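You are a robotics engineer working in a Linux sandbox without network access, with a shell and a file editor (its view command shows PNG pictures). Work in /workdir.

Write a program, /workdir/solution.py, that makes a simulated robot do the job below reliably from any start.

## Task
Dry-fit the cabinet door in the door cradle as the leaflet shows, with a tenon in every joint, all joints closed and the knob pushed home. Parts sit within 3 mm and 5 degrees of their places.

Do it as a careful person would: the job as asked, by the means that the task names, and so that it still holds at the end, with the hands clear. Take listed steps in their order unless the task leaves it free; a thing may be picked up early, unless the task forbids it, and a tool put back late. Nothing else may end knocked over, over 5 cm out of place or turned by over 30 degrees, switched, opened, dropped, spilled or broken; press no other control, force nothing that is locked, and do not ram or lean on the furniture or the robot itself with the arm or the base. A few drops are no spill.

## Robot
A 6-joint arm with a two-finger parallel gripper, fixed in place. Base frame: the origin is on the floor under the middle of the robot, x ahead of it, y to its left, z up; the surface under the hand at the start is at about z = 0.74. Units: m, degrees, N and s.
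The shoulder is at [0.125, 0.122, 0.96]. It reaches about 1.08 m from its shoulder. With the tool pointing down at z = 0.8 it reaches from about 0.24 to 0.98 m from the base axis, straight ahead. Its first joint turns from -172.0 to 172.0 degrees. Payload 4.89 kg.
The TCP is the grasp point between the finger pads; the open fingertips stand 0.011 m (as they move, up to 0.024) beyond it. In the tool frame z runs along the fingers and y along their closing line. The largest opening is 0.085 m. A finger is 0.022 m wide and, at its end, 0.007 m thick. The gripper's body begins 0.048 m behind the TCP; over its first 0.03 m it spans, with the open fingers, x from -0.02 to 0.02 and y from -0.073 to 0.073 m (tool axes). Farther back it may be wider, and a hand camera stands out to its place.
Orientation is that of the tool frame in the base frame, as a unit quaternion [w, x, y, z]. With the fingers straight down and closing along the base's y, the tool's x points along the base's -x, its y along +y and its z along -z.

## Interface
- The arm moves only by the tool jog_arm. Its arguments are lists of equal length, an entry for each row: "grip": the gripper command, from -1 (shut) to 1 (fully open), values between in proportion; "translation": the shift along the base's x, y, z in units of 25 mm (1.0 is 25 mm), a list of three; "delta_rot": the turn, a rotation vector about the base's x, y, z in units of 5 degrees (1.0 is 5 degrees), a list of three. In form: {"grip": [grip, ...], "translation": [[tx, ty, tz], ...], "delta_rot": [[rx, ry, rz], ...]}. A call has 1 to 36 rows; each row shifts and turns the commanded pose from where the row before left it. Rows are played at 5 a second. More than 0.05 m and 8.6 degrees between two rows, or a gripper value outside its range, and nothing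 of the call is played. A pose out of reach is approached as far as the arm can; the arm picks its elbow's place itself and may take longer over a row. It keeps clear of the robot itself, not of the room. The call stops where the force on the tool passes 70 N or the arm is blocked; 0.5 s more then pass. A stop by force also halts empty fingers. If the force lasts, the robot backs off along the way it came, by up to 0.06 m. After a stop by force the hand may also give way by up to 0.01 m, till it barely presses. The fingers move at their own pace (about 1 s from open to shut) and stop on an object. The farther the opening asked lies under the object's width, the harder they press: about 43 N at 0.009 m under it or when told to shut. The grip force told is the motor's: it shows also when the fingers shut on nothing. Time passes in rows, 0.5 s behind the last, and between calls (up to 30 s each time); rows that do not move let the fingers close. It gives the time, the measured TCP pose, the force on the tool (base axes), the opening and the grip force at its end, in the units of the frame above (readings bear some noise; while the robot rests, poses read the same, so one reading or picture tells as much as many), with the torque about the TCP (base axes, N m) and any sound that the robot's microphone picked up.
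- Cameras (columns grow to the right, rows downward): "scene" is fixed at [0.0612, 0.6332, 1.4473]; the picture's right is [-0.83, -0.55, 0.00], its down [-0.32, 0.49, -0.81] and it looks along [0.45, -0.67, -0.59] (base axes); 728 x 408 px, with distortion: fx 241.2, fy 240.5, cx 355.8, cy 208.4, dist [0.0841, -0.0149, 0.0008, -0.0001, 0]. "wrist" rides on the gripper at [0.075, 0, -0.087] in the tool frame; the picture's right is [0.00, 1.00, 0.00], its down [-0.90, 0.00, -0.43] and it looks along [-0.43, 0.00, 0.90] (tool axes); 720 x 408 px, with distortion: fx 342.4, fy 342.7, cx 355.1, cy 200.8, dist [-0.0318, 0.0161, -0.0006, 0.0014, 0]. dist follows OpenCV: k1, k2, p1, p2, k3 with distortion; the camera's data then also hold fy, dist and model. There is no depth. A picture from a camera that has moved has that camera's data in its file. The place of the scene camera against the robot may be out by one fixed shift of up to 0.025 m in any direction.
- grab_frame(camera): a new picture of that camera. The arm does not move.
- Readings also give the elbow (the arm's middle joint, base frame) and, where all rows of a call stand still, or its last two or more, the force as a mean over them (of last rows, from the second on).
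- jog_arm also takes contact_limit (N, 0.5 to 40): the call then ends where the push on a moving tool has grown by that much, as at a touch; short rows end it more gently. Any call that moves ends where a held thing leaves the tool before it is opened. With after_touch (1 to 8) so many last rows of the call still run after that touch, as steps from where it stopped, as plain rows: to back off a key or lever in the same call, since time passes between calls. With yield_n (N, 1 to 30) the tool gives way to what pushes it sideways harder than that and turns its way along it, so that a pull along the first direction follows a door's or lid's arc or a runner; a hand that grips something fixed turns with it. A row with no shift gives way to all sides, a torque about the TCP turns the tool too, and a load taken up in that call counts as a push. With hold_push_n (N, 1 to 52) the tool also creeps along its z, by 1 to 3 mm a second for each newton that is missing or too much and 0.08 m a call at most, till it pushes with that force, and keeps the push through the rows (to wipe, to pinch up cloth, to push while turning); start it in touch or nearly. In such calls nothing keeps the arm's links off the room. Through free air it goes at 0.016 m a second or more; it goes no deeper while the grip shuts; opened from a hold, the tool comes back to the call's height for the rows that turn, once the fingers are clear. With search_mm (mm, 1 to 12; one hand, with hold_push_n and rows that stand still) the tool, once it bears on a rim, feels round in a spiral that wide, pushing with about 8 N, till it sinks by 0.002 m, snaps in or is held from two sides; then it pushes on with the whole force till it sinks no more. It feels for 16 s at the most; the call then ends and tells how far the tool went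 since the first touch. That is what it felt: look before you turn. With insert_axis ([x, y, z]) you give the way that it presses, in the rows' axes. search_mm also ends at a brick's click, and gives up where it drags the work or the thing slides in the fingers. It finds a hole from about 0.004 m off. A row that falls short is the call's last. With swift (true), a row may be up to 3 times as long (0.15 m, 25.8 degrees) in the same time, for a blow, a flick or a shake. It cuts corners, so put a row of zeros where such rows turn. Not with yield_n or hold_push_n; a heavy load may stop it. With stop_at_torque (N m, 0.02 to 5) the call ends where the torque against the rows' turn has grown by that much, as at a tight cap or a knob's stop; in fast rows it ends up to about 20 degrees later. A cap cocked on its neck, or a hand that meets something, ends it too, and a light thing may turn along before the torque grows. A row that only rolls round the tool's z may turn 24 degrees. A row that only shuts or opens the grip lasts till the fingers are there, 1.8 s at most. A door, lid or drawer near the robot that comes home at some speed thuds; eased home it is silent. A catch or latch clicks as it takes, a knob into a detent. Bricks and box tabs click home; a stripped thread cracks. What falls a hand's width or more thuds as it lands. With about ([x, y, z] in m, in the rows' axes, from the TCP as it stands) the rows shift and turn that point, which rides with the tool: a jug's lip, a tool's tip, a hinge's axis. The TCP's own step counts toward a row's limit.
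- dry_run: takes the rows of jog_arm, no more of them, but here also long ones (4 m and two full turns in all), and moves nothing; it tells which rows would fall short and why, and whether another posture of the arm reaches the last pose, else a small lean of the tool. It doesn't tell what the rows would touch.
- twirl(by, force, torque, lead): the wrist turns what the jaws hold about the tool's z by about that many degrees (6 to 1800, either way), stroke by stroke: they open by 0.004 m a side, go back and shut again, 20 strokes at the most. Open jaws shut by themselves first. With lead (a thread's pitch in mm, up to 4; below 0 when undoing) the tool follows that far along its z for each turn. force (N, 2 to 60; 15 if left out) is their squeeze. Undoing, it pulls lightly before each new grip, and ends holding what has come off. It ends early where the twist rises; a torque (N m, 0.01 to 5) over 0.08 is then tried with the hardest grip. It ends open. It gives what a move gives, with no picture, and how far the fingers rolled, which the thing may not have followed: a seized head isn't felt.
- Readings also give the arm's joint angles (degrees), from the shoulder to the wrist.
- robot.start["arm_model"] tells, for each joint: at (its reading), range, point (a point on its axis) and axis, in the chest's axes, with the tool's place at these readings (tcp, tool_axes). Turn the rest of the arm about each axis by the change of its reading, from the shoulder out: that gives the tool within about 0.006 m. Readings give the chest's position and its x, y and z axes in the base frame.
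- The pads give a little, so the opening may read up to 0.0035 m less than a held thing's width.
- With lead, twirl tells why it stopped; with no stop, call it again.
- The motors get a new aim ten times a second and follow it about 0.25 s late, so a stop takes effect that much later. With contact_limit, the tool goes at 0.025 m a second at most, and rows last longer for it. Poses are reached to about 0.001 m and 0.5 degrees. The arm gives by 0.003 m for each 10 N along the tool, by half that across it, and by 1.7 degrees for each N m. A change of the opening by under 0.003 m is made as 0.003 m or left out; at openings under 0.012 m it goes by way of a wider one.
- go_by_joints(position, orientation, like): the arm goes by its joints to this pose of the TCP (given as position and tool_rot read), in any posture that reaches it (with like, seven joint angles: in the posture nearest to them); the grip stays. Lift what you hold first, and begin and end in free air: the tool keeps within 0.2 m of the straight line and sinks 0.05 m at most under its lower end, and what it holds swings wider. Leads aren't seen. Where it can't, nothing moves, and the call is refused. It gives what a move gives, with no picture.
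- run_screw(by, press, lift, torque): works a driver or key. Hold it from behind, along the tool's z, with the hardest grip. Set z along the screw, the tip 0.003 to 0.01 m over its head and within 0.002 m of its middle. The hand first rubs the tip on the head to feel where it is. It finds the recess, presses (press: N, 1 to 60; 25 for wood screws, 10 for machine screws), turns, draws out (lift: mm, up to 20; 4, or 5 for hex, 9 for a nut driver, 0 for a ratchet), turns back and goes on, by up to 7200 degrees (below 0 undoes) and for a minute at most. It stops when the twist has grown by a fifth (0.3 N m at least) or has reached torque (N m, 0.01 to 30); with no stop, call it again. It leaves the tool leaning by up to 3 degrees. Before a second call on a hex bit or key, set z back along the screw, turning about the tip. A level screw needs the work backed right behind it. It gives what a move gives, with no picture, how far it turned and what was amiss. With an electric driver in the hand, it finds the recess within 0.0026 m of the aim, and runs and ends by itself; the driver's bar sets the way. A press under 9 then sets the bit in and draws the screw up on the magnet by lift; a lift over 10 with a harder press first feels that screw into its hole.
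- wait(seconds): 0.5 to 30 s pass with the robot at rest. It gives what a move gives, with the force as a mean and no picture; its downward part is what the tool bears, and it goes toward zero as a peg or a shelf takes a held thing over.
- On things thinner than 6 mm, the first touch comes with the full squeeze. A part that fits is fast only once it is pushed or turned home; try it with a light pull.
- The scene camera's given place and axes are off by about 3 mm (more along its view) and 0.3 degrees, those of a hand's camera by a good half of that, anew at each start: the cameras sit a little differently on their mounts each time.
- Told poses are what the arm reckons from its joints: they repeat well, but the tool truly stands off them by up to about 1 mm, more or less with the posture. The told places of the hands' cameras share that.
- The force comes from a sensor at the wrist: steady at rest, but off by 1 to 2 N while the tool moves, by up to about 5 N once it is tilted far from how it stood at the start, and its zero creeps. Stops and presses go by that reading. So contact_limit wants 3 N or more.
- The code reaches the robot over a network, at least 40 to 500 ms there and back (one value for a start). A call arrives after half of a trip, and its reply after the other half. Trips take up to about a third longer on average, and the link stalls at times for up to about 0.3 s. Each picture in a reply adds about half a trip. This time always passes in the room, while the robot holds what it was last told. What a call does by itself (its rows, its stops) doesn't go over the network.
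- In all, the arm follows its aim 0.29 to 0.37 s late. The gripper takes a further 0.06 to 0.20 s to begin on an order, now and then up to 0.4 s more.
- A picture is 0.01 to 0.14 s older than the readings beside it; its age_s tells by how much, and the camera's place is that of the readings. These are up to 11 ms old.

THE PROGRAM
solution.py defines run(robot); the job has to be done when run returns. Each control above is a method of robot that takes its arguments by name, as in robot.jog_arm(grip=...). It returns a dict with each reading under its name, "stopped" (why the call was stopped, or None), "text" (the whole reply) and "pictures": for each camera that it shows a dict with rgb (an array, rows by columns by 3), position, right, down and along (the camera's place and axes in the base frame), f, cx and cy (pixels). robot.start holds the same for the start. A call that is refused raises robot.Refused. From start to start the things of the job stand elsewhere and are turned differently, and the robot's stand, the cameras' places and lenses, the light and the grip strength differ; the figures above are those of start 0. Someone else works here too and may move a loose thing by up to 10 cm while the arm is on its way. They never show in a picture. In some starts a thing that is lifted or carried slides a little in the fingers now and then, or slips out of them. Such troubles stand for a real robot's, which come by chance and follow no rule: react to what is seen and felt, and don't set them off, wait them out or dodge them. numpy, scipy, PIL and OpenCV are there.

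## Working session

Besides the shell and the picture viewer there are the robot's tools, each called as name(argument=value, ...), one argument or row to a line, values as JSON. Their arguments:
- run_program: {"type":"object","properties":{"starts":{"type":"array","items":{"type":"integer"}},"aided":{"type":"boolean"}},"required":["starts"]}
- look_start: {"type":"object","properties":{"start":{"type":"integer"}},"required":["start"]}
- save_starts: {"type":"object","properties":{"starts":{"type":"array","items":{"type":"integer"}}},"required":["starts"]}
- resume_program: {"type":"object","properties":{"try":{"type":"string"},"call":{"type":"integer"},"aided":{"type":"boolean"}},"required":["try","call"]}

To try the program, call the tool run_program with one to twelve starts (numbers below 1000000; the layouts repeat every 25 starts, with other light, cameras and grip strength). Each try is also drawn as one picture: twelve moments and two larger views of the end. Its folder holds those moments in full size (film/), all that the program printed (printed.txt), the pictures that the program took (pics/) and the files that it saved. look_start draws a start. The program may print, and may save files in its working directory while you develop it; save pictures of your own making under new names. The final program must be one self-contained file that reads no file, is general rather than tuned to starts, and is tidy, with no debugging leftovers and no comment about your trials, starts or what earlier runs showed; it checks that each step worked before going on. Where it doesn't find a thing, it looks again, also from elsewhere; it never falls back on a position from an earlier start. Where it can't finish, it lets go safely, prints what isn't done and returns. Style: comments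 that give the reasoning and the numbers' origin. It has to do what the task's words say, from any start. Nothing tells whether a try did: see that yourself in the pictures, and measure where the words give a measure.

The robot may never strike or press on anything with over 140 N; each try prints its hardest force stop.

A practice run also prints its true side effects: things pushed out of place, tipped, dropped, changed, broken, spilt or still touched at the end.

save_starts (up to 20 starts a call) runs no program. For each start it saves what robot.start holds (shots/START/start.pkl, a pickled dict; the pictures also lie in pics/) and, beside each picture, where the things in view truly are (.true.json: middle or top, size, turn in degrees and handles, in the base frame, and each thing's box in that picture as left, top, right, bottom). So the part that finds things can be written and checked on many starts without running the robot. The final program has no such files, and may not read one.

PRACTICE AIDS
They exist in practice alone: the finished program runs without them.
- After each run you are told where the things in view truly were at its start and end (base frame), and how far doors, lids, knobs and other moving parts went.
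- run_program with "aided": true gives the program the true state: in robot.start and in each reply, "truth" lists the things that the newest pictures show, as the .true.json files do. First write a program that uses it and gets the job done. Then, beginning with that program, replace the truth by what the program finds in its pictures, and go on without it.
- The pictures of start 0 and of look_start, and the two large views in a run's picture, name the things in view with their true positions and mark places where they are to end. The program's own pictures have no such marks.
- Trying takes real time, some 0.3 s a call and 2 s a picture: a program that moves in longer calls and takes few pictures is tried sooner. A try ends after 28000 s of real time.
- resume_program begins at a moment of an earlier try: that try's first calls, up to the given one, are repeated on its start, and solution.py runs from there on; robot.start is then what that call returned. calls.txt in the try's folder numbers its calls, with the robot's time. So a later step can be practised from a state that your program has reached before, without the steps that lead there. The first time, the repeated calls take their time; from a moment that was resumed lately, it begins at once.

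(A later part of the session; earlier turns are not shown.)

```bash
cd /workdir && sed -n 1,420p solution.py
```

```text
"""Dry-fit the cabinet door in its cradle, in the order of the leaflet.

The program keeps a model of every thing on the bench and fits the models' edges to the pictures
of the wrist camera.  Each part is looked at just before it is taken, again in the hand and again
where it was put.  Lengths are in mm and angles in degrees; a pose is a 4 x 4 matrix.
"""
import contextlib
import copy
import functools
import heapq
import itertools

import cv2
import numpy as np
from numpy.linalg import inv, norm
from scipy import fft
from scipy.spatial.transform import Rotation

TABLE = 740.0
X, Y, Z = np.eye(3)
UPRIGHT = np.eye(4)


class Failed(Exception):
    """A step did not work; the text tells what was seen or felt."""


# ---------------------------------------------------------------------------------------------
# Poses and boxes
# ---------------------------------------------------------------------------------------------

def shift(x=0.0, y=0.0, z=0.0):
    pose = np.eye(4)
    pose[:3, 3] = x, y, z
    return pose


def turn(x=0.0, y=0.0, z=0.0):
    """The pose that turns by this rotation vector."""
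    pose = np.eye(4)
    pose[:3, :3] = cv2.Rodrigues(np.radians([x, y, z]))[0]
    return pose


def apply(pose, points):
    return np.asarray(points) @ pose[:3, :3].T + pose[:3, 3]


def rotation_between(a, b):
    """The rotation vector, in base axes, that turns pose a into pose b."""
    return Rotation.from_matrix(b[:3, :3] @ a[:3, :3].T).as_rotvec(degrees=True)


def nudged(pose, step):
    """The pose after a shift (step[:3]) and a turn about its origin (step[3:]), in base axes."""
    result = turn(*step[3:]) @ pose
    result[:3, 3] = pose[:3, 3] + step[:3]
    return result


def about(point, turned):
    """The turn made about this point instead of the origin."""
    return shift(*point) @ turned @ shift(*np.negative(point))


def between(a, b, share):
    return nudged(a, share * np.r_[b[:3, 3] - a[:3, 3], rotation_between(a, b)])


def heading(pose):
    return np.degrees(np.arctan2(pose[1, 0], pose[0, 0]))


def unit(vectors):
    return vectors / np.maximum(norm(vectors, axis=-1, keepdims=True), 1e-9)


def righting(axis):
    """The rotation vector that turns this unit vector straight up."""
    return np.degrees(np.arccos(min(1, axis[2]))) * unit(np.cross(axis, Z))


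def box(x0, x1, y0, y1, z0, z1):
    """A box is the matrix that maps the cube from -1 to 1 onto it, so a pose can multiply it."""
    scale = np.diag([abs(x1 - x0) / 2, abs(y1 - y0) / 2, abs(z1 - z0) / 2, 1])
    return shift((x0 + x1) / 2, (y0 + y1) / 2, (z0 + z1) / 2) @ scale


def rod(a, b, across, half_width, half_depth, overhang=0.0):
    """The box along the line from a to b whose width lies in the direction `across`."""
    along = unit(b - a)
    result = shift(*(a + b) / 2)
    result[:3, :3] = np.c_[along * (norm(b - a) / 2 + overhang), across * half_width,
                           np.cross(along, across) * half_depth]
    return result


def grown(boxes, margin):
    result = np.array(boxes)
    result[..., :3, :3] *= 1 + margin / norm(result[..., :3, :3], axis=-2, keepdims=True)
    return result


def corners(boxes):
    cube = np.array([(*signs, 1) for signs in itertools.product((-1, 1), repeat=3)])
    return (boxes @ cube.T)[..., :3, :].swapaxes(-1, -2).reshape(-1, 3)


def clearance(these, those, enough=40.0):
    """The least gap between two sets of boxes (below 0: overlap), by separating axes."""
    extent_a, extent_b = abs(these[:, :3, :3]).sum(2), abs(those[:, :3, :3]).sum(2)
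    apart = abs(these[:, None, :3, 3] - those[:, :3, 3]) - extent_a[:, None] - extent_b
    i, j = np.nonzero(apart.max(2) < enough)
    if len(i) == 0:
        return enough
    a, b = these[i, :3, :3], those[j, :3, :3]
    edges_a, edges_b = unit(a.swapaxes(1, 2)), unit(b.swapaxes(1, 2))
    crossed = np.cross(edges_a[:, :, None], edges_b[:, None]).reshape(-1, 9, 3)
    # Parallel edges span no axis; the small term puts a harmless one in its place.
    axes = unit(np.concatenate([edges_a, edges_b, crossed + 1e-6 * Z], axis=1))
    offset = (these[i, :3, 3] - those[j, :3, 3])[..., None]
    gaps = abs(axes @ offset)[..., 0] - abs(axes @ a).sum(2) - abs(axes @ b).sum(2)
    return min(enough, gaps.max(1).min())


def first_hit(eye, rays, boxes):
    """After how many of its lengths each ray from the eye meets a box; inf if it meets none."""
    into = inv(boxes)
    start = (into[:, :3, :3] @ eye + into[:, :3, 3])[:, None]
    rays = rays @ into[:, :3, :3].swapaxes(1, 2) + 1e-12
    near, far = (-1 - start) / rays, (1 - start) / rays
    enter, leave = np.minimum(near, far).max(2), np.maximum(near, far).min(2)
    return np.where((enter < leave) & (leave > 0), enter, np.inf).min(0)


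# ---------------------------------------------------------------------------------------------
# The things' shapes, measured from close pictures.  A part's origin is its middle; as it stands
# in the door, its x runs along the door, its y through the door and its z up.
# ---------------------------------------------------------------------------------------------

MORTISES = (-127.0, 0.0, 127.0)  # along a stile
MORTISE_DEPTH = 20.5
GROOVE_DEPTH = 8.0
BORE_HEIGHT = 8.5                # over the bored stile's middle, in its -y face
KNOB_HEAD = 12.8 * Z             # the middle of its head's rim, which is 27.6 mm across
CRADLE_FLOOR = 12.0              # over the table
TABLE_TOP = box(300, 1400, -900, 900, TABLE - 40, TABLE)  # wherever the bench may be
FRONT, BACK, END = -270, 430, 600  # the bench's edges, from the cradle's middle
BENCH = box(-END, END, FRONT, BACK, -40, 0)
LETTERING = box(-41, 41, -45, -32, CRADLE_FLOOR, CRADLE_FLOOR + 1)  # KNOB SIDE, on the cradle
SHEET = turn(x=-27) @ shift(z=148.5) @ turn(x=90)  # the leaflet's face
NO_EDGES, NO_BOXES = np.empty((0, 12)), np.empty((0, 4, 4))


def line(a, b, faces, spacing):
    """Samples of a straight edge: point, direction and the normals of the faces that show it."""
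    a, b = np.array(a, float), np.array(b, float)
    length = norm(b - a)
    count = max(2, round(length / spacing))
    margin = min(1.5, length / 4)  # the blur rounds the corners
    points = a + np.linspace(margin, length - margin, count)[:, None] * unit(b - a)
    return np.c_[points, np.tile(np.r_[unit(b - a), faces[0], faces[-1]], (count, 1))]


def box_edges(solid, spacing):
    edges = []
    for along, i, j in ((0, 1, 2), (1, 2, 0), (2, 0, 1)):
        for s, t in itertools.product((-1, 1), repeat=2):
            faces = s * np.eye(3)[i], t * np.eye(3)[j]
            ends = [apply(solid, faces[0] + faces[1] + e * np.eye(3)[along]) for e in (-1, 1)]
            edges.append(line(*ends, faces, spacing))
    return np.vstack(edges)


def moved_edges(pose, edges):
    result = (edges.reshape(-1, 4, 3) @ pose[:3, :3].T).reshape(-1, 12)
    result[:, :3] += pose[:3, 3]
    return result


def ring_sides(ring):
    return zip(ring, np.roll(ring, -1, axis=0))


def rectangle(face, length, width, spacing):
    """The rim of a square-cornered hole round the origin of `face`, whose z is the normal."""
    ring = [(length * x / 2, width * y / 2, 0) for x, y in ((1, 1), (-1, 1), (-1, -1), (1, -1))]
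    return moved_edges(face, np.vstack([line(a, b, [Z], spacing) for a, b in ring_sides(ring)]))


def oval(face, length, width):
    """The rim of a round-ended hole; a circle where length and width are the same."""
    radius, half = width / 2, (length - width) / 2
    edges = []
    for angle in np.radians(np.arange(11.25, 360, 22.5)):
        c, s = np.cos(angle), np.sin(angle)
        edges.append([np.r_[np.sign(c) * half + radius * c, radius * s, 0, -s, c, 0, Z, Z]])
    if half > 0:
        edges += [line((-half, y, 0), (half, y, 0), [Z], 3) for y in (-radius, radius)]
    return moved_edges(face, np.vstack(edges))


def turned_solid(profile):
    """Surface points of a convex turned body, given as (radius, z)."""
    angles = np.radians(np.arange(0, 360, 7.5))
    return np.vstack([np.c_[r * np.cos(angles), r * np.sin(angles), z + 0 * angles] for r, z in profile])


class Shape:
    """Boxes (they hide things and are kept clear of), sharp edges and rounded convex bodies."""

    def __init__(self, name, boxes, edges, bodies=(), symmetries=()):
        self.name = name
        self.boxes = np.array(boxes)
        self.edges = np.vstack(edges)
        self.bodies = bodies
        self.symmetries = [np.eye(4), *symmetries]
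        self.half = corners(self.boxes).max(0)


HALF_TURNS = [turn(z=180), turn(x=180), turn(y=180)]


def stile_shape(name, bored):
    solid = box(-150, 150, -10, 10, -22.5, 22.5)
    face = turn(x=180 * bored) @ shift(z=22.5)
    edges = [box_edges(solid, 5)]
    edges += [oval(face @ shift(x), 22.8, 8.8) for x in MORTISES]
    edges += [rectangle(face @ shift(x), 97, 7, 5) for x in (-63.5, 63.5)]
    if bored:
        edges.append(oval(shift(0, -10, BORE_HEIGHT) @ turn(x=90), 10, 10))
    return Shape(name, [solid], edges, symmetries=[] if bored else HALF_TURNS[:1])


def rail_shape(name, grooves, symmetries):
    solid = box(-23, 23, -10, 10, -55, 55)
    edges = [box_edges(solid, 3.5)]
    for side in grooves:
        edges[0] = edges[0][(side * edges[0][:, 0] < 22.9) | (abs(edges[0][:, 1]) > 4.5)]
        rim, floor = side * 23, side * (23 - GROOVE_DEPTH)
        edges += [line((rim, y, -55), (rim, y, 55), [side * X], 6) for y in (-3.5, 3.5)]
        for end in (-1, 1):
            z = 55 * end
            edges += [line((rim, y, z), (floor, y, z), [end * Z], 2.5) for y in (-3.5, 3.5)]
            edges.append(line((floor, -3.5, z), (floor, 3.5, z), [end * Z], 2))
    edges += [oval(turn(x=flip) @ shift(z=55), 22.8, 8.8) for flip in (0, 180)]
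    return Shape(name, [solid], edges, symmetries=symmetries)


def tenon_shape():
    """Its narrow sides are rounded in four facets; a chamfer, 1.25 mm by 1.8 mm, tapers each end."""
    angles = np.radians(np.linspace(-90, 90, 5))

    def ring(radius, z):
        half = np.c_[7 + radius * np.cos(angles), radius * np.sin(angles), z + 0 * angles]
        return np.vstack([half, half * (-1, -1, 1)])

    rim, top = ring(4, 18.2), ring(2.75, 20)
    edges = np.vstack([line(a, b, [unit(np.cross(b - a, Z))], 2) for a, b in ring_sides(rim)]
                      + [line(a, b, [Z], 2.5) for a, b in ring_sides(top)])
    return Shape("tenon", [box(-11, 11, -4, 4, -20, 20)], [edges, moved_edges(turn(x=180), edges)],
                 [np.vstack([rim, top, -rim, -top])], HALF_TURNS)


def panel_shape():
    """Its two ends are chamfered like a tenon's."""
    end = rectangle(shift(z=62), 92.5, 3.5, 4)
    edges = [box_edges(box(-47.5, 47.5, -3, 3, -60.2, 60.2), 4), end, moved_edges(turn(x=180), end)]
    return Shape("panel", [box(-47.5, 47.5, -3, 3, -62, 62)], edges, symmetries=HALF_TURNS)


def knob_shape():
    """The knob stands on its peg: 14 mm of peg, then the collar, the neck and the head."""
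    profiles = ([(3.9, -20), (4.55, -19.3), (4.55, -6)],
                [(8.7, -6.2), (8.7, -3.6), (6.4, -1)],
                [(6.4, -1), (6.4, 5)],
                [(6.4, 4), (11.4, 7.1), (13.8, 9.1), (13.8, 16.6), (7, 19.5), (0.1, 20)])
    boxes = [box(-5, 5, -5, 5, -20, -6), box(-9, 9, -9, 9, -6, 6), box(-14, 14, -14, 14, 6, 20)]
    return Shape("knob", boxes, [NO_EDGES], [turned_solid(p) for p in profiles],
                 [turn(z=angle) for angle in range(30, 360, 30)])


def cradle_shape():
    """The origin is on the table; the side marked KNOB SIDE is -y."""
    plate, top = box(-180, 180, -55, 55, 0, CRADLE_FLOOR), 34
    boxes, edges = [plate], [box_edges(plate, 8)]
    outline = [(105, -34), (171.5, -34), (171.5, 34), (105, 34),
               (105, 11), (151, 11), (151, -11), (105, -11)]
    for end in (np.eye(4), turn(z=180)):
        boxes += [end @ box(*plan, CRADLE_FLOOR, top)
                  for plan in ((105, 171.5, -34, -11), (105, 171.5, 11, 34), (151, 171.5, -11, 11))]
        edges += [moved_edges(end, line((*a, top), (*b, top), [Z], 3.5)) for a, b in ring_sides(outline)]
    return Shape("cradle", boxes, edges)


def block_shape():
    solid = box(-60, 60, -110, 110, -12, 12)
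    return Shape("tenon block", [solid], [box_edges(solid, 6), oval(shift(0, -80, 12), 11, 11)])


def stand_shape():
    solid = box(-60, 60, -145, 145, -12, 12)
    pockets = [rectangle(shift(0, y, 12), 48, 22, 6) for y in (0, -60, -120)]
    return Shape("stand", [solid], [box_edges(solid, 7), *pockets])


def leaflet_shape():
    """An A3 card that leans back on a prop; the origin is the middle of its front lower edge."""
    boxes = [SHEET @ box(-215, 215, -148.5, 153, -8, 2), box(-210, 210, 75, 195, 0, 135)]
    return Shape("leaflet", boxes, [NO_EDGES])


PLAIN_STILE = stile_shape("plain stile", bored=False)
BORED_STILE = stile_shape("bored stile", bored=True)
END_RAIL = rail_shape("end rail", [1], [turn(x=180)])
TWIN_RAIL = rail_shape("twin-grooved rail", [-1, 1], HALF_TURNS)
TENON, PANEL, KNOB = tenon_shape(), panel_shape(), knob_shape()
CRADLE, BLOCK, STAND, LEAFLET = cradle_shape(), block_shape(), stand_shape(), leaflet_shape()
# Where tenons stand in the block's sockets, and panels in the stand's slots.
HOLDERS = {(TENON, BLOCK): [(x, y, 20) for y in (-25, 30, 85) for x in (-32, 32)],
           (PANEL, STAND): [(0, 60, 58), (0, 120, 58)]}


class Thing:
    def __init__(self, shape, pose):
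        self.shape = shape
        self.pose = pose
        self.fixed = shape in (CRADLE, LEAFLET)  # and so is a part, once it is in the door
        self.strayed = False                     # whether it has ever fallen or been moved

    @property
    def place(self):
        return self.pose[:3, 3]

    @property
    def boxes(self):
        return self.pose @ self.shape.boxes

    def rests_on(self, boxes):
        return clearance(shift(z=-3) @ grown(self.boxes, -1), boxes) < 0


def boxes_of(things, without=()):
    return np.concatenate([NO_BOXES] + [t.boxes for t in things if t not in without])


def bench_frame(cradle):
    """The cradle is fixed square to the bench; this is its pose with y pointing to the wall."""
    return cradle.pose @ turn(z=180 * (cradle.pose[0, 1] < 0))


# The wrist camera's nominal place in the tool frame, from the robot's description.
CAMERA = shift(75, 0, -87.2) @ turn(y=-25.5) @ turn(z=90)
DOWN = turn(y=180)  # the tool pointing down, its camera on the -x side


def fingertip(opening):
    """How far the fingertips stand beyond the TCP: they swing on links of 57 mm, 11 to 24 mm."""
    return np.sqrt(57.0 ** 2 - (opening / 2 - 6) ** 2) - 33


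def finger_boxes(opening):
    """Both fingers in the tool frame: pad, its back, and the inner and outer links."""
    y, tip = opening / 2, fingertip(opening)
    finger = np.array([
        box(-11, 11, y, y + 7.5, tip - 38, tip),
        box(-8, 8, y + 7, y + 14, tip - 38, tip - 9),
        box(-14, 14, y + 2, y + 32, tip - 57, tip - 37),
        rod(np.array([0, y + 7.5, tip - 44]), np.array([0, 13, -77]), X, 20, 6, 6),
        rod(np.array([0, y + 25.5, tip - 51]), np.array([0, 55 + y / 6, -64 - y / 2]), X, 11, 7, 7)])
    return np.concatenate([finger, turn(z=180) @ finger])


@functools.cache
def hand_boxes(opening):
    """The fingers, the palm with its links, the gripper's base, the camera and its bracket."""
    body = [box(-20, 20, -62, 62, -95, -62), box(-40, 40, -42, 42, -190, -72),
            CAMERA @ box(-24, 24, -24, 24, -30, 4), box(30, 85, -10, 10, -135, -100)]
    return np.concatenate([finger_boxes(opening), body])


# ---------------------------------------------------------------------------------------------
# Seeing: fitting a shape's edges to the wrist camera's pictures
# ---------------------------------------------------------------------------------------------

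class Lens:
    """The wrist camera's optics, and its mount, which differs a little from the told one."""

    def __init__(self, picture):
        self.focal = np.array([picture["f"], picture["fy"]])
        self.centre = np.array([picture["cx"], picture["cy"]])
        self.distortion = picture["dist"]
        self.size = np.array(picture["rgb"].shape[1::-1])
        self.mount = CAMERA

    def project(self, points):
        """Pixels of points in the camera's frame; those far out of view land far outside."""
        x, y = np.clip(points[:, :2] / np.maximum(points[:, 2:], 1e-3), -2, 2).T
        k1, k2, p1, p2, k3 = self.distortion
        r2 = x * x + y * y
        radial = 1 + r2 * (k1 + r2 * (k2 + r2 * k3))
        return self.centre + self.focal * np.c_[
            x * radial + 2 * p1 * x * y + p2 * (r2 + 2 * x * x),
            y * radial + 2 * p2 * x * y + p1 * (r2 + 2 * y * y)]

    def rays(self, pixels):
        """The way back: for each pixel, the point at depth 1."""
        points = np.c_[(pixels - self.centre) / self.focal, np.ones(len(pixels))]
        for _ in range(3):
            points[:, :2] += (pixels - self.project(points)) / self.focal
        return points

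    def shows(self, pixels, border=4):
        return ((pixels > border) & (pixels < self.size - 1 - border)).all(1)


def outline(thing, project):
    """Samples (point, direction) along the silhouette of a thing's rounded bodies."""
    clouds = [apply(thing.pose, body) for body in thing.shape.bodies]
    pixels = [project(cloud).astype(np.float32) for cloud in clouds]
```

```bash
cd /workdir && sed -n 420,960p solution.py
```

```text
    pixels = [project(cloud).astype(np.float32) for cloud in clouds]
    hulls = [cv2.convexHull(p, returnPoints=False)[:, 0] for p in pixels]
    result = []
    for k, (cloud, hull) in enumerate(zip(clouds, hulls)):
        ring = np.r_[hull, hull[0]]
        run = np.r_[0, np.cumsum(norm(np.diff(pixels[k][ring], axis=0), axis=1))]
        marks = np.arange(1, run[-1] - 1, max(2.5, run[-1] / 70))
        before, points, after = (
            np.array([np.interp(marks + d, run, c) for c in cloud[ring].T]).T for d in (-1, 0, 1))
        others = [p[h] for i, (p, h) in enumerate(zip(pixels, hulls)) if i != k]
        free = [all(cv2.pointPolygonTest(other, tuple(pixel), True) < -1 for other in others)
                for pixel in project(points)]
        result.append(np.c_[points, unit(after - before)][np.array(free, bool)])
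    return result


class View:
    """One picture of the wrist camera, with the tool's pose and the fingers that are in it."""

    def __init__(self, lens, picture, position, opening):
        self.lens = lens
        # The camera's axes are told with more digits than the tool's own orientation.
        axes = np.array([picture["right"], picture["down"], picture["along"]]).T
        self.tool = shift(*position)
        self.tool[:3, :3] = Rotation.from_matrix(axes).as_matrix() @ CAMERA[:3, :3].T
        self.fingers = self.tool @ grown(finger_boxes(opening), 1.0)
        self.held, self.held_boxes = None, NO_BOXES
        self.image = cv2.GaussianBlur(picture["rgb"].astype(np.float32), (0, 0), 0.7)
        # An edge is as sure as it stands out from the grain, which the median slope measures.
        self.grain = max(1.0, np.median(norm(self.image[:, 1:] - self.image[:, :-1], axis=2)))

    @property
    def camera(self):
        return self.tool @ self.lens.mount

    def project(self, points):
        return self.lens.project(apply(inv(self.camera), points))

    def sample(self, pixels):
        pixels = pixels.astype(np.float32)
        return cv2.remap(self.image, pixels[..., 0], pixels[..., 1], cv2.INTER_CUBIC,
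                         borderMode=cv2.BORDER_REPLICATE)

    def unmasked(self):
        """1 where the picture shows the room, 0 where it shows the fingers."""
        mask = np.ones(self.image.shape[:2], np.uint8)
        for finger in self.fingers:
            cv2.fillConvexPoly(mask, cv2.convexHull(self.project(corners(finger)).astype(np.int32)), 0)
        return cv2.erode(mask, np.ones((9, 9)), borderValue=0)

    def sees(self, points, obstacles):
        eye, blockers = self.camera[:3, 3], np.concatenate([self.fingers, obstacles])
        return self.lens.shows(self.project(points)) & (first_hit(eye, points - eye, blockers) >= 1)

    def edges(self, thing, things):
        """The samples (point, direction) of a thing's edges that this picture can show."""
        edges = moved_edges(thing.pose, thing.shape.edges)
        to_eye = unit(self.camera[:3, 3] - edges[:, :3])
        facing = np.maximum((edges[:, 6:9] * to_eye).sum(1), (edges[:, 9:] * to_eye).sum(1))
        edges = np.vstack([edges[facing > 0.12, :6], *outline(thing, self.project)])
        # Shrunk a little, the boxes do not hide the edges that lie in their own faces.
        solids = boxes_of(things, [thing, self.held])
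        solids = grown(np.concatenate([solids, boxes_of([] if thing.shape.bodies else [thing])]), -0.3)
        if thing is not self.held:
            solids = np.concatenate([solids, self.held_boxes])
        return edges[self.sees(edges[:, :3], solids)]


class Tracks:
    """For each edge sample in a view: the picture's slope along a short track across the edge,
    and how far along that track (px) a step of the thing or of the camera's mount moves it."""

    STEP = 0.5

    def __init__(self, view, thing, things, reach):
        edges = view.edges(thing, things)
        self.count = len(edges)
        if self.count == 0:
            return
        into = inv(view.camera)
        self.points, local = edges[:, :3], apply(into, edges[:, :3])
        self.pixels = view.lens.project(local)
        along = unit(view.project(self.points + 0.1 * edges[:, 3:]) - self.pixels)
        self.across = along[:, ::-1] * (-1, 1)
        pull = np.c_[self.across, -(self.across * local[:, :2]).sum(1) / local[:, 2]]
        pull *= view.lens.focal[0] / local[:, 2:]
        force = pull @ into[:3, :3]
        self.by_thing = np.c_[force, np.radians(np.cross(self.points - thing.place, force))]
        self.by_mount = -np.c_[pull, np.radians(np.cross(local, pull))]

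        spots = np.arange(-reach - 1, reach + 1.1, self.STEP)
        tracks = self.pixels[:, None] + spots[:, None] * self.across[:, None]
        colours = np.mean([view.sample(tracks + d * along[:, None]) for d in (-1, 0, 1)], axis=0)
        self.spots = spots[1:-1]
        self.slope = norm(colours[:, 2:] - colours[:, :-2], axis=2) / view.grain
        self.ridges = np.zeros_like(self.slope)
        middle = self.slope[:, 1:-1]
        self.ridges[:, 1:-1] = middle * (middle >= self.slope[:, 2:]) * (middle > self.slope[:, :-2])

    def nearest(self, reach):
        """Where the likeliest edge lies on each track (px), and how sure it is (0 to 1)."""
        sure = sureness(self.ridges)
        best = (sure * np.exp(-0.5 * (self.spots / (0.6 * reach)) ** 2)).argmax(1)
        best, rows = np.clip(best, 1, len(self.spots) - 2), np.arange(self.count)
        a, b, c = (self.slope[rows, best + d] for d in (-1, 0, 1))
        offsets = self.spots[best] + self.STEP * (a - c) / (2 * np.minimum(a - 2 * b + c, -1e-6))
        return np.clip(offsets, -reach - 1, reach + 1), sure[rows, best]


def sureness(slope):
    """Half sure at three times the grain; beyond that a stronger edge counts little more."""
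    return slope ** 2 / (slope ** 2 + 9)


def tracks_of(thing, views, things, reach):
    return [t for t in (Tracks(view, thing, things, reach) for view in views) if t.count]


def support(thing, views, things):
    """For each edge sample in view: how well the picture bears it out (0 to 1), and the
    direction in which it pins the thing down."""
    rows = [np.empty((0, 4))]
    for tracks in tracks_of(thing, views, things, 2):
        offsets, sure = tracks.nearest(2)
        rows.append(np.c_[sure * np.exp(-0.5 * (offsets / 0.8) ** 2), unit(tracks.by_thing[:, :3])])
    rows = np.vstack(rows)
    return rows[:, 0], rows[:, 1:]


def agreement(thing, views, things):
    """The share of a thing's edges in view that the pictures bear out."""
    scores, _ = support(thing, views, things)
    return scores.sum() / max(len(scores), 12)


def weakest_agreement(thing, views, things):
    """The same for the level direction that is borne out least: a model that has slid along
    some long edge still agrees well on the whole, but not here."""
    scores, directions = support(thing, views, things)
    level = directions[:, :2]
    shares = np.linalg.solve(level.T @ level + np.eye(2), level.T @ (scores[:, None] * level))
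    return np.linalg.eigvals(shares).real.min()


def likelihood(thing, views, things):
    """The weakest agreement, with some allowance where the whole agrees well: a walnut panel's
    ends hardly show before the cradle or another panel."""
    weakest = weakest_agreement(thing, views, things)
    return np.clip(agreement(thing, views, things) - 0.18, weakest, weakest + 0.15)


def bore_contrast(pose, views, things):
    """How much a stile at this pose differs, where the bore should be, from its face on either side;
    None if no view shows that spot.  A bore may be dark, or half lit and so no darker on the whole."""
    disc = np.array([(x, -10.3, BORE_HEIGHT + z) for x in range(-5, 6) for z in range(-5, 6) if np.hypot(x, z) <= 5])
    points, contrasts = apply(pose, np.vstack([disc, disc - 14 * X, disc + 14 * X])), []
    for view in views:
        squarely = -unit(view.camera[:3, 3] - points[0]) @ pose[:3, 1] > 0.2
        if squarely and view.sees(points, boxes_of(things)).all():
            bore, left, right = view.sample(view.project(points).reshape(3, -1, 2))[..., 0]
            contrasts.append(np.sqrt(np.mean((2 * bore / (left + right) - 1) ** 2)))
    return max(contrasts, default=None)


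def evidence(thing, views, things):
    """A sum for telling like shapes apart: edges that show add to it, missing ones take away."""
    return (support(thing, views, things)[0] - 0.35).sum()


def freedom(frame, shifts, turns, pivot=None):
    """How a pose is expected to stray: the columns are one standard deviation along and about
    each axis of `frame`.  The turns are about the point `pivot`, given from the pose's origin."""
    axes = frame[:3, :3]
    result = np.zeros((6, 6))
    result[:3, :3], result[3:, 3:] = axes * shifts, axes * turns
    if pivot is not None:
        result[:3, 3:] = np.cross(pivot, np.radians(result[3:, 3:].T)).T
    return result


def on_level(shifts, heading_spread, rise=0.0):
    """The spread of a thing that rests on a level top, whose height is known to `rise`."""
    return freedom(UPRIGHT, (shifts, shifts, rise), (0, 0, heading_spread))


def resting_spread(thing, shifts):
    """The spread of a thing at rest that is known to about `shifts` mm; one that rests on a level
    top keeps its tilt and nearly its height, but a panel can lean by 5 degrees in its slot."""
    angle = np.degrees(shifts / max(60, thing.shape.half.max()))
    if thing.shape is PANEL and abs(thing.pose[2, 2]) > np.cos(np.radians(7)):
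        return freedom(thing.pose, (shifts, shifts / 2, 0.3), (1.5 * shifts, 0, angle), -50 * Z)
    if abs(thing.pose[2, :3]).max() > np.cos(np.radians(1.5)):
        return on_level(shifts, angle, 0.3)
    return freedom(UPRIGHT, [shifts] * 3, [angle] * 3)


def snap(thing, views, things, spread):
    """Move a thing to the best of many trial poses; this tells close parallel edges apart."""
    reach = 30
    all_tracks = tracks_of(thing, views, things, reach)
    if not all_tracks:
        return
    moves = np.vstack([t.by_thing for t in all_tracks]) @ spread
    ridges = sureness(np.vstack([t.ridges for t in all_tracks])).astype(np.float32)
    spots, rows = all_tracks[0].spots, np.arange(len(moves))[:, None]
    random = np.random.default_rng(0)
    best = np.zeros((6, 1))
    for scatter, blur in ((1.2, 2.5), (0.4, 1.5), (0.15, 0.8)):
        bell = np.exp(-0.5 * ((spots[:, None] - spots) / blur) ** 2).astype(np.float32)
        support = np.max([np.roll(ridges, d, axis=1) * bell[0, abs(d)]
                          for d in range(-int(5 * blur), int(5 * blur) + 1)], axis=0)
        support[:, [0, -1]] = 0
        trials = np.c_[best, np.repeat(best, 1200 // best.shape[1], axis=1)]
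        trials[:, best.shape[1]:] += scatter * random.normal(size=(6, 1200))
        columns = np.rint((moves @ trials - spots[0]) / Tracks.STEP).astype(int)
        scores = support[rows, np.clip(columns, 0, len(spots) - 1)].mean(0)
        best = trials[:, np.argsort(0.004 * (trials ** 2).sum(0) - scores)[:12]]
    thing.pose = nudged(thing.pose, spread @ best[:, 0])


def adjust(spreads, views, things, reaches, strayed=(), mount_spread=np.zeros((6, 6))):
    """Robust least squares for the poses of the things in `spreads` and for the camera's mount.
    `strayed` tells, in standard deviations, how far they have come from what was expected."""
    lens, size = views[0].lens, 6 * len(spreads) + 6
    strayed = np.pad(strayed, (0, size - len(strayed)))
    for reach in reaches:
        moves, found = [], []
        for k, (thing, spread) in enumerate(spreads.items()):
            for tracks in tracks_of(thing, views, things, reach):
                moves.append(np.c_[np.pad(tracks.by_thing @ spread, ((0, 0), (6 * k, size - 12 - 6 * k))),
                                   tracks.by_mount @ mount_spread])
                found.append(tracks.nearest(reach))
        if not moves:
            return
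        moves, (offsets, sure), step = np.vstack(moves), np.hstack(found), np.zeros(size)
        for _ in range(8):
            # Neighbouring samples share their errors, so each counts as good to only 0.7 px.
            weights = sure / (1 + ((offsets - moves @ step) / (reach / 4)) ** 2) / 0.7 ** 2
            step = np.linalg.solve(moves.T @ (weights[:, None] * moves) + np.eye(size),
                                   moves.T @ (weights * offsets) - strayed)
        strayed = strayed + step
        for (thing, spread), own in zip(spreads.items(), step.reshape(-1, 6)):
            thing.pose = nudged(thing.pose, spread @ own)
        lens.mount = lens.mount @ nudged(np.eye(4), mount_spread @ step[-6:])


def fit(thing, views, things, spread, search=True):
    """Fit a thing's pose to the views; tell how well it then agrees with them."""
    start = thing.pose
    if search:
        snap(thing, views, things, spread)
    moved = np.r_[thing.place - start[:3, 3], rotation_between(start, thing.pose)]
    adjust({thing: spread}, views, things, (3, 2, 2), np.linalg.pinv(spread) @ moved)
    return agreement(thing, views, things)


def calibrate(targets, views, things):
    """Fit the camera's mount, which is told to about 2 mm and 0.2 degrees, along with things
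    that stand on the table and show in many views."""
    adjust({target: on_level(2, 0.5) for target in targets}, views, things, (6, 4, 3, 2, 2),
           mount_spread=np.diag([2, 2, 2, 0.25, 0.25, 0.25]))


# ---------------------------------------------------------------------------------------------
# Finding: where on the bench a shape's top outline shows in several pictures at once
# ---------------------------------------------------------------------------------------------

CELL = 2.0
BENCH_X = np.arange(340.0, 1140.0, CELL)
BENCH_Y = np.arange(-740.0, 540.0, CELL)


# The attitudes in which a part can rest on a level top, in groups: upright first, and each group
# at most a quarter turn of the hand from an earlier one.  The knob lies on its head's rim and peg,
# tilted by 72 degrees; let go at 100 degrees, it sinks into that attitude.
ON_END, ON_FACE, UPSIDE_DOWN = [turn(y=90), turn(y=-90)], [turn(x=90), turn(x=-90)], [turn(x=180)]
ATTITUDES = {PLAIN_STILE: [[UPRIGHT], ON_END, ON_FACE + UPSIDE_DOWN],
             BORED_STILE: [[UPRIGHT], ON_END, ON_FACE + UPSIDE_DOWN],
             END_RAIL: [[UPRIGHT] + UPSIDE_DOWN, ON_END + ON_FACE],
             TWIN_RAIL: [[UPRIGHT] + UPSIDE_DOWN, ON_END + ON_FACE],
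             TENON: [[UPRIGHT] + UPSIDE_DOWN, ON_FACE],
             KNOB: [[turn(y=tilt) @ way for tilt in tilts for way in KNOB.symmetries]
                    for tilts in ((72, 0), (100,), (180,))]}


def resting(shape, attitude, floor=TABLE):
    """The pose of a shape that rests in this attitude over the base frame's origin."""
    surface = np.vstack(shape.bodies) if shape.bodies else corners(shape.boxes)
    return shift(z=floor - apply(attitude, surface)[:, 2].min()) @ attitude


class Survey:
    """A set of views in which things are searched for."""

    def __init__(self, views):
        self.views = views
        self.spectra = {}

    def spectrum(self, height):
        """The views' edges laid onto the level plane at this height, as a Fourier transform.

        An edge is a complex number of twice its angle.  Edges that truly lie at this height fall
        on the same cell from every view and add up; all others smear out.
        """
        if height not in self.spectra:
            grid = np.stack(np.meshgrid(BENCH_X, BENCH_Y, [height], indexing="ij"), -1)[:, :, 0]
            total, count = np.zeros(grid.shape[:2], np.complex64), np.zeros(grid.shape[:2])
            for view in self.views:
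                pixels = view.project(grid.reshape(-1, 3)).reshape(*grid.shape[:2], 2)
                plan = cv2.GaussianBlur(view.sample(pixels), (0, 0), 0.7)
                slope = np.gradient(plan, axis=0) + 1j * np.gradient(plan, axis=1)
                field = (slope ** 2).sum(2) / view.grain ** 2
                shown = cv2.remap(view.unmasked(), pixels.astype(np.float32), None, cv2.INTER_NEAREST)
                total += shown * field / (abs(field) + 16)
                count += shown
            self.spectra[height] = fft.fft2((total / np.maximum(count, 1.5)).astype(np.complex64))
        return self.spectra[height]

    def candidates(self, shape, rest, number):
        """The poses, best first, at which the shape's level outline matches the laid-out edges."""
        edges = moved_edges(rest, shape.edges)[:, :6]
        if shape.bodies:
            edges = np.vstack(outline(Thing(shape, rest), lambda points: points[:, :2]))
        else:
            edges = edges[edges[:, 2] > edges[:, 2].max() - 0.1]
        spectrum = self.spectrum(round(edges[:, 2].mean()))
        points, normals = edges[:, :2] @ (1, 1j), edges[:, 3:5] @ (1j, -1)
        best = np.full(spectrum.shape, -1.0)
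        headings = np.zeros(spectrum.shape)
        # From one heading to the next the outline's far end moves by two cells.  Only the stand
        # looks much different after half a turn.
        for angle in np.arange(0, np.pi * (1 + (shape is STAND)), 2 * CELL / abs(points).max()):
            cells = points * np.exp(1j * angle) / CELL
            pattern = np.zeros(spectrum.shape, np.complex64)
            np.add.at(pattern, (np.rint(cells.real).astype(int), np.rint(cells.imag).astype(int)),
                      (normals * np.exp(1j * angle)) ** 2)
            match = fft.ifft2(spectrum * fft.fft2(pattern).conj()).real / len(points)
            headings[match > best] = np.degrees(angle)
            best = np.maximum(best, match)
        i, j = np.nonzero(best == cv2.dilate(best, np.ones((9, 9))))
        order = np.argsort(-best[i, j])[:number]
        return [(best[i, j], shift(BENCH_X[i], BENCH_Y[j]) @ turn(z=headings[i, j]) @ rest)
                for i, j in zip(i[order], j[order])]

    def leaflet(self):
        """The leaflet is found as the sheet that is white inside its edges and not outside."""
        u, v = np.meshgrid(np.linspace(-225, 225, 16), np.linspace(-163.5, 163.5, 12))
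        inside = ((abs(u) < 210) & (abs(v) < 148.5)).ravel()
        marks = apply(SHEET, np.c_[u.ravel(), v.ravel(), 0 * u.ravel()])
        # In its least channel paper is the brightest thing in view; table and oak stay under 80 %.
        least = [view.image.min(2) * view.unmasked() for view in self.views]
        paper = np.percentile(least, 99.7)
        whites = [np.clip((image / paper - 0.74) / 0.12, 0, 1).astype(np.float32) for image in least]

        def match(trials):
            flat = (marks[:, :2] @ (1, 1j)) * np.exp(1j * np.radians(trials[:, 2:]))
            points = np.stack([flat.real + trials[:, :1], flat.imag + trials[:, 1:2],
                               0 * flat.real + marks[:, 2] + TABLE], -1).reshape(-1, 3)
            white = 0
            for view, mask in zip(self.views, whites):
                pixels = view.project(points).astype(np.float32).reshape(len(trials), -1, 2)
                white = white + cv2.remap(mask, pixels, None, cv2.INTER_LINEAR)
            return white[:, inside].sum(1) - 3 * white[:, ~inside].sum(1)

        random = np.random.default_rng(0)
        trials = random.uniform((750, -450, -115), (1150, 300, -65), (1500, 3))
        for scatter in (25, 12, 6, 3):
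            best = trials[np.argsort(-match(trials))[:10]]
            steps = random.normal(size=(400, 3)) * (scatter, scatter, scatter / 5)
            trials = np.vstack([best, np.repeat(best, 40, axis=0) + steps])
        x, y, angle = trials[match(trials).argmax()]
        return Thing(LEAFLET, shift(x, y, TABLE) @ turn(z=angle))


# ---------------------------------------------------------------------------------------------
# Finding a stray part, which may lie or lean any way: by the edges that no known thing explains
# ---------------------------------------------------------------------------------------------

class Traces:
    """For each pixel of a view: how far the nearest unexplained edge is, by its direction, and
    how deep the known room lies behind it (0 where the picture can tell nothing new)."""

    DIRECTIONS = 8

    def __init__(self, view, things, cradle):
        self.view = view
        size = view.lens.size
        pixels = np.mgrid[1.5:size[1]:4, 1.5:size[0]:4][::-1].reshape(2, -1).T
        eye, rays = view.camera[:3, 3], view.lens.rays(pixels) @ view.camera[:3, :3].T
        depth = first_hit(eye, rays, np.concatenate([[bench_frame(cradle) @ BENCH], boxes_of(things)]))
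        # Print is full of edges, and so is the room beyond the bench.
        printed = [*grown(boxes_of(t for t in things if t.shape is LEAFLET), 8), cradle.pose @ LETTERING]
        depth[first_hit(eye, rays, np.array(printed)) <= depth] = 0
        depth = cv2.erode(np.float32(depth.reshape(size[::-1] // 4)), np.ones((2, 2)))
        self.depth = cv2.resize(depth, tuple(size), interpolation=cv2.INTER_NEAREST)
        telling = view.unmasked()
        for thing in things:
            edges = view.edges(thing, things)
            ends = np.stack([view.project(edges[:, :3] + d * edges[:, 3:]) for d in (-3, 3)], 1)
            cv2.polylines(telling, np.rint(ends).astype(np.int32), False, 0, 3)
        self.depth *= telling

        # Slopes in grains per pixel.  A true edge loses half of its slope in a wide blur, a shadow none.
        slope, soft = ((cv2.Sobel(image, -1, 1, 0) + 1j * cv2.Sobel(image, -1, 0, 1)) / (8 * view.grain)
                       for image in (view.image, cv2.GaussianBlur(view.image, (0, 0), 3)))
        ridges = cv2.Canny(np.int16(100 * slope.real), np.int16(100 * slope.imag), 170, 330, L2gradient=True)
        edges = (ridges > 0) & (self.depth > 0) & (norm(slope, axis=2) - norm(soft, axis=2) > 1.3)
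        doubled = np.angle((slope ** 2).sum(2))
        self.distance = np.uint8([  # in quarter pixels
            4 * cv2.distanceTransform(np.uint8(~edges | (np.cos(doubled - angle) < 0.75)), cv2.DIST_L2, 3).clip(0, 63)
            for angle in np.arange(self.DIRECTIONS) * 2 * np.pi / self.DIRECTIONS])

    def evidence(self, sketch, poses, blur):
        """For each pose: edges that show add to it, missing ones take away; `blur` is in mm."""
        lens, poses = self.view.lens, inv(self.view.camera) @ poses
        turns, places = poses[:, :3, :3].swapaxes(1, 2), poses[:, None, :3, 3]
        points = sketch[:, :3] @ turns + places
        if sketch.shape[1] == 6:  # a rounded shape shows a point where its surface is seen edgewise
            across = sketch[:, 3:] @ turns
            shown = 3 * (abs((across * unit(points)).sum(2)) < 0.2)
        else:
            across = np.cross(points, sketch[:, 3:6] @ turns)
            shown = np.minimum(*((faces @ turns * points).sum(2) for faces in (sketch[:, 6:9], sketch[:, 9:]))) < 0
        pixels = np.rint(lens.project(points.reshape(-1, 3))).astype(int)
        u, v = np.clip(pixels, 0, lens.size - 1).T.reshape(2, len(poses), -1)
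        direction = np.rint(np.arctan2(across[..., 1], across[..., 0]) / np.pi * self.DIRECTIONS).astype(int)
        miss = self.distance[direction % self.DIRECTIONS, v, u] / 4 * points[..., 2] / lens.focal[0]
        shown = shown * (points[..., 2] < self.depth[v, u] + 3)
        return (shown * (np.exp(-0.5 * (miss / blur) ** 2) - 0.3)).mean(1)


class Relief:
    """The heights of what is known to stand on the table, in cells of 3 mm."""

    def __init__(self, things):
        self.corner = np.array([BENCH_X[0], BENCH_Y[0]])
        cells = np.mgrid[BENCH_X[0]:BENCH_X[-1]:3, BENCH_Y[0]:BENCH_Y[-1]:3, 0:1][..., 0].transpose(1, 2, 0)
        sky, ground = 1e7 * Z, np.concatenate([[TABLE_TOP], boxes_of(things)])
        self.heights = np.array([sky[2] * (1 - first_hit(sky, row - sky, ground)) for row in cells])

    def drop(self, poses, points):
        """The poses, moved up or down till the first of these points of the part bears."""
        points = points @ poses[:, :3, :3].swapaxes(1, 2) + poses[:, None, :3, 3]
        cells = (points[..., :2] - self.corner) / 3 + 0.5
        i, j = np.clip(cells, 0, np.subtract(self.heights.shape, 1)).astype(int).T
        poses = poses.copy()
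        poses[:, 2, 3] += (self.heights[i, j].T - points[..., 2]).max(1)
        return poses


def sketch_of(shape):
    """A few samples that stand for a shape: of its box's edges, or, for the knob, (point, normal)
    where it reaches farthest in each of many directions."""
    if shape is not KNOB:
        return box_edges(shape.boxes[0], shape.half.max() / 4)
    heights, angles = np.linspace(-0.99, 0.99, 120), 2.4 * np.arange(120)  # the golden angle spreads them evenly
    normals = np.c_[np.sqrt(1 - heights ** 2)[:, None] * np.c_[np.cos(angles), np.sin(angles)], heights]
    surface = np.vstack(shape.bodies)
    return np.c_[surface[(surface @ normals.T).argmax(0)], normals]


def hunt(shape, traces, relief, spot, scatter):
    """The pose near `spot` in which a shape's sketch best explains the traces, or None if nothing
    shows.  Many random poses are dropped onto the relief; the best breed, with ever less change."""
    random, sketch = np.random.default_rng(0), sketch_of(shape)
    levers = np.maximum(np.roll(shape.half, 1), np.roll(shape.half, 2))
    quarter_turns = Rotation.create_group("O")

    def dropped(places, scatter):
        """Half of them rest on a face, the others on an edge."""
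        count = len(places)
        angles = random.uniform(0, (45, 360), (count, 2)) * random.integers((0, 1), 2, (count, 2))
        poses = np.tile(UPRIGHT, (count, 1, 1))
        poses[:, :3, :3] = (Rotation.from_euler("xz", angles, degrees=True)
                            * quarter_turns[random.integers(24, size=count)]).as_matrix()
        poses[:, :3, 3] = random.normal(places, scatter)
        return relief.drop(poses, sketch[:, :3])

    def changed(poses, size):
        sizes = size * random.uniform(0.2, 1.5, (len(poses), 1)) * random.normal(size=(2, len(poses), 3))
        steps = np.tile(UPRIGHT, (len(poses), 1, 1))
        steps[:, :3, :3] = Rotation.from_rotvec(sizes[0] / levers).as_matrix()
        steps[:, :3, 3] = sizes[1] * (1 + shape.half / 60)  # long edges say little about lengthwise shifts
        return poses @ steps

    poses = dropped(np.tile(spot, (30000, 1)), scatter)
    for blur in np.geomspace(6, 1, 16):
        scores = np.concatenate([sum(trace.evidence(sketch, batch, blur) for trace in traces)
                                 for batch in np.array_split(poses, len(poses) // 1000)])
        best = poses[np.argsort(-scores)[:int(12 * blur ** 2)]]
        parents = best[random.integers(len(best), size=4000)]
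        poses = np.concatenate([best, changed(parents[:3000], blur / 2),
                                dropped(parents[3000:, :3, 3], shape.half.mean() / 3)])
    return best[0] if scores.max() > 0.05 else None


def make_out(shape, pose, views, things, relief):
    """The pose that explains the views best, given that of a shape's sketch: any way round, and
    at rest on a level top unless leaning fits clearly better."""
    angle = np.degrees(1.5 / shape.half.max())
    ways = [UPRIGHT] if shape in (TENON, PANEL, KNOB) else [UPRIGHT, *HALF_TURNS]
    if shape is KNOB:  # the sketch tells mainly where its head is
        levels = [shift(*apply(pose, KNOB_HEAD)) @ turn(z=yaw) @ turn(y=tilt) @ shift(*-KNOB_HEAD)
                  for tilt in (0, 72, 180) for yaw in range(0, 360, 30 if tilt % 180 else 360)]
    else:
        up = pose[:3, abs(pose[2, :3]).argmax()]
        levels = [nudged(pose, np.r_[0, 0, 0, righting(up * np.sign(up[2]))]) @ way for way in ways]
    hull = sketch_of(shape) if shape is KNOB else box_edges(shape.boxes[0], 5)
    starts = [(pose @ way, [1.5] * 3, [angle] * 3, 1) for way in ways]
    starts += [(level, (1.5, 1.5, 0.3), (0, 0, angle), 1.2) for level in relief.drop(np.array(levels), hull[:, :3])]
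    ranked = []
    for start, shifts, turns, weight in starts:
        part = Thing(shape, start)
        fit(part, views, things, freedom(UPRIGHT, shifts, turns))
        ranked.append((weight * evidence(part, views, things), part.pose))
    pose = max(ranked, key=lambda entry: entry[0])[1]
    if shape is KNOB:  # turned about its axis so that one of the holds on it is level
        x, y, z = pose[:3, 2]
        yaw, tilt = np.degrees(np.arctan2((y, np.hypot(x, y)), (x, z)))
        return shift(*pose[:3, 3]) @ turn(z=yaw) @ turn(y=tilt)
    return pose


# ---------------------------------------------------------------------------------------------
# The arm: its reach, its paths and the calls that move it
# ---------------------------------------------------------------------------------------------

# From robot.start["arm_model"].
SHOULDER = np.array([60.0, 0.0, 960.0])
UPPER_ARM, FOREARM, WRIST_OFFSET, WRIST_LINK, WRIST_TO_TCP = 425.0, 392.0, 134.0, 100.0, 242.0
FULL_STRETCH = UPPER_ARM + FOREARM - 3
WIDEST = 85.0


class Posture:
    """How the arm stands for a pose of the tool, with the elbow up as it is at the start."""

    def __init__(self, tool):
        pointing = tool[:3, 2]
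        self.wrist = tool[:3, 3] - WRIST_TO_TCP * pointing
        x, y, _ = self.wrist - SHOULDER
```

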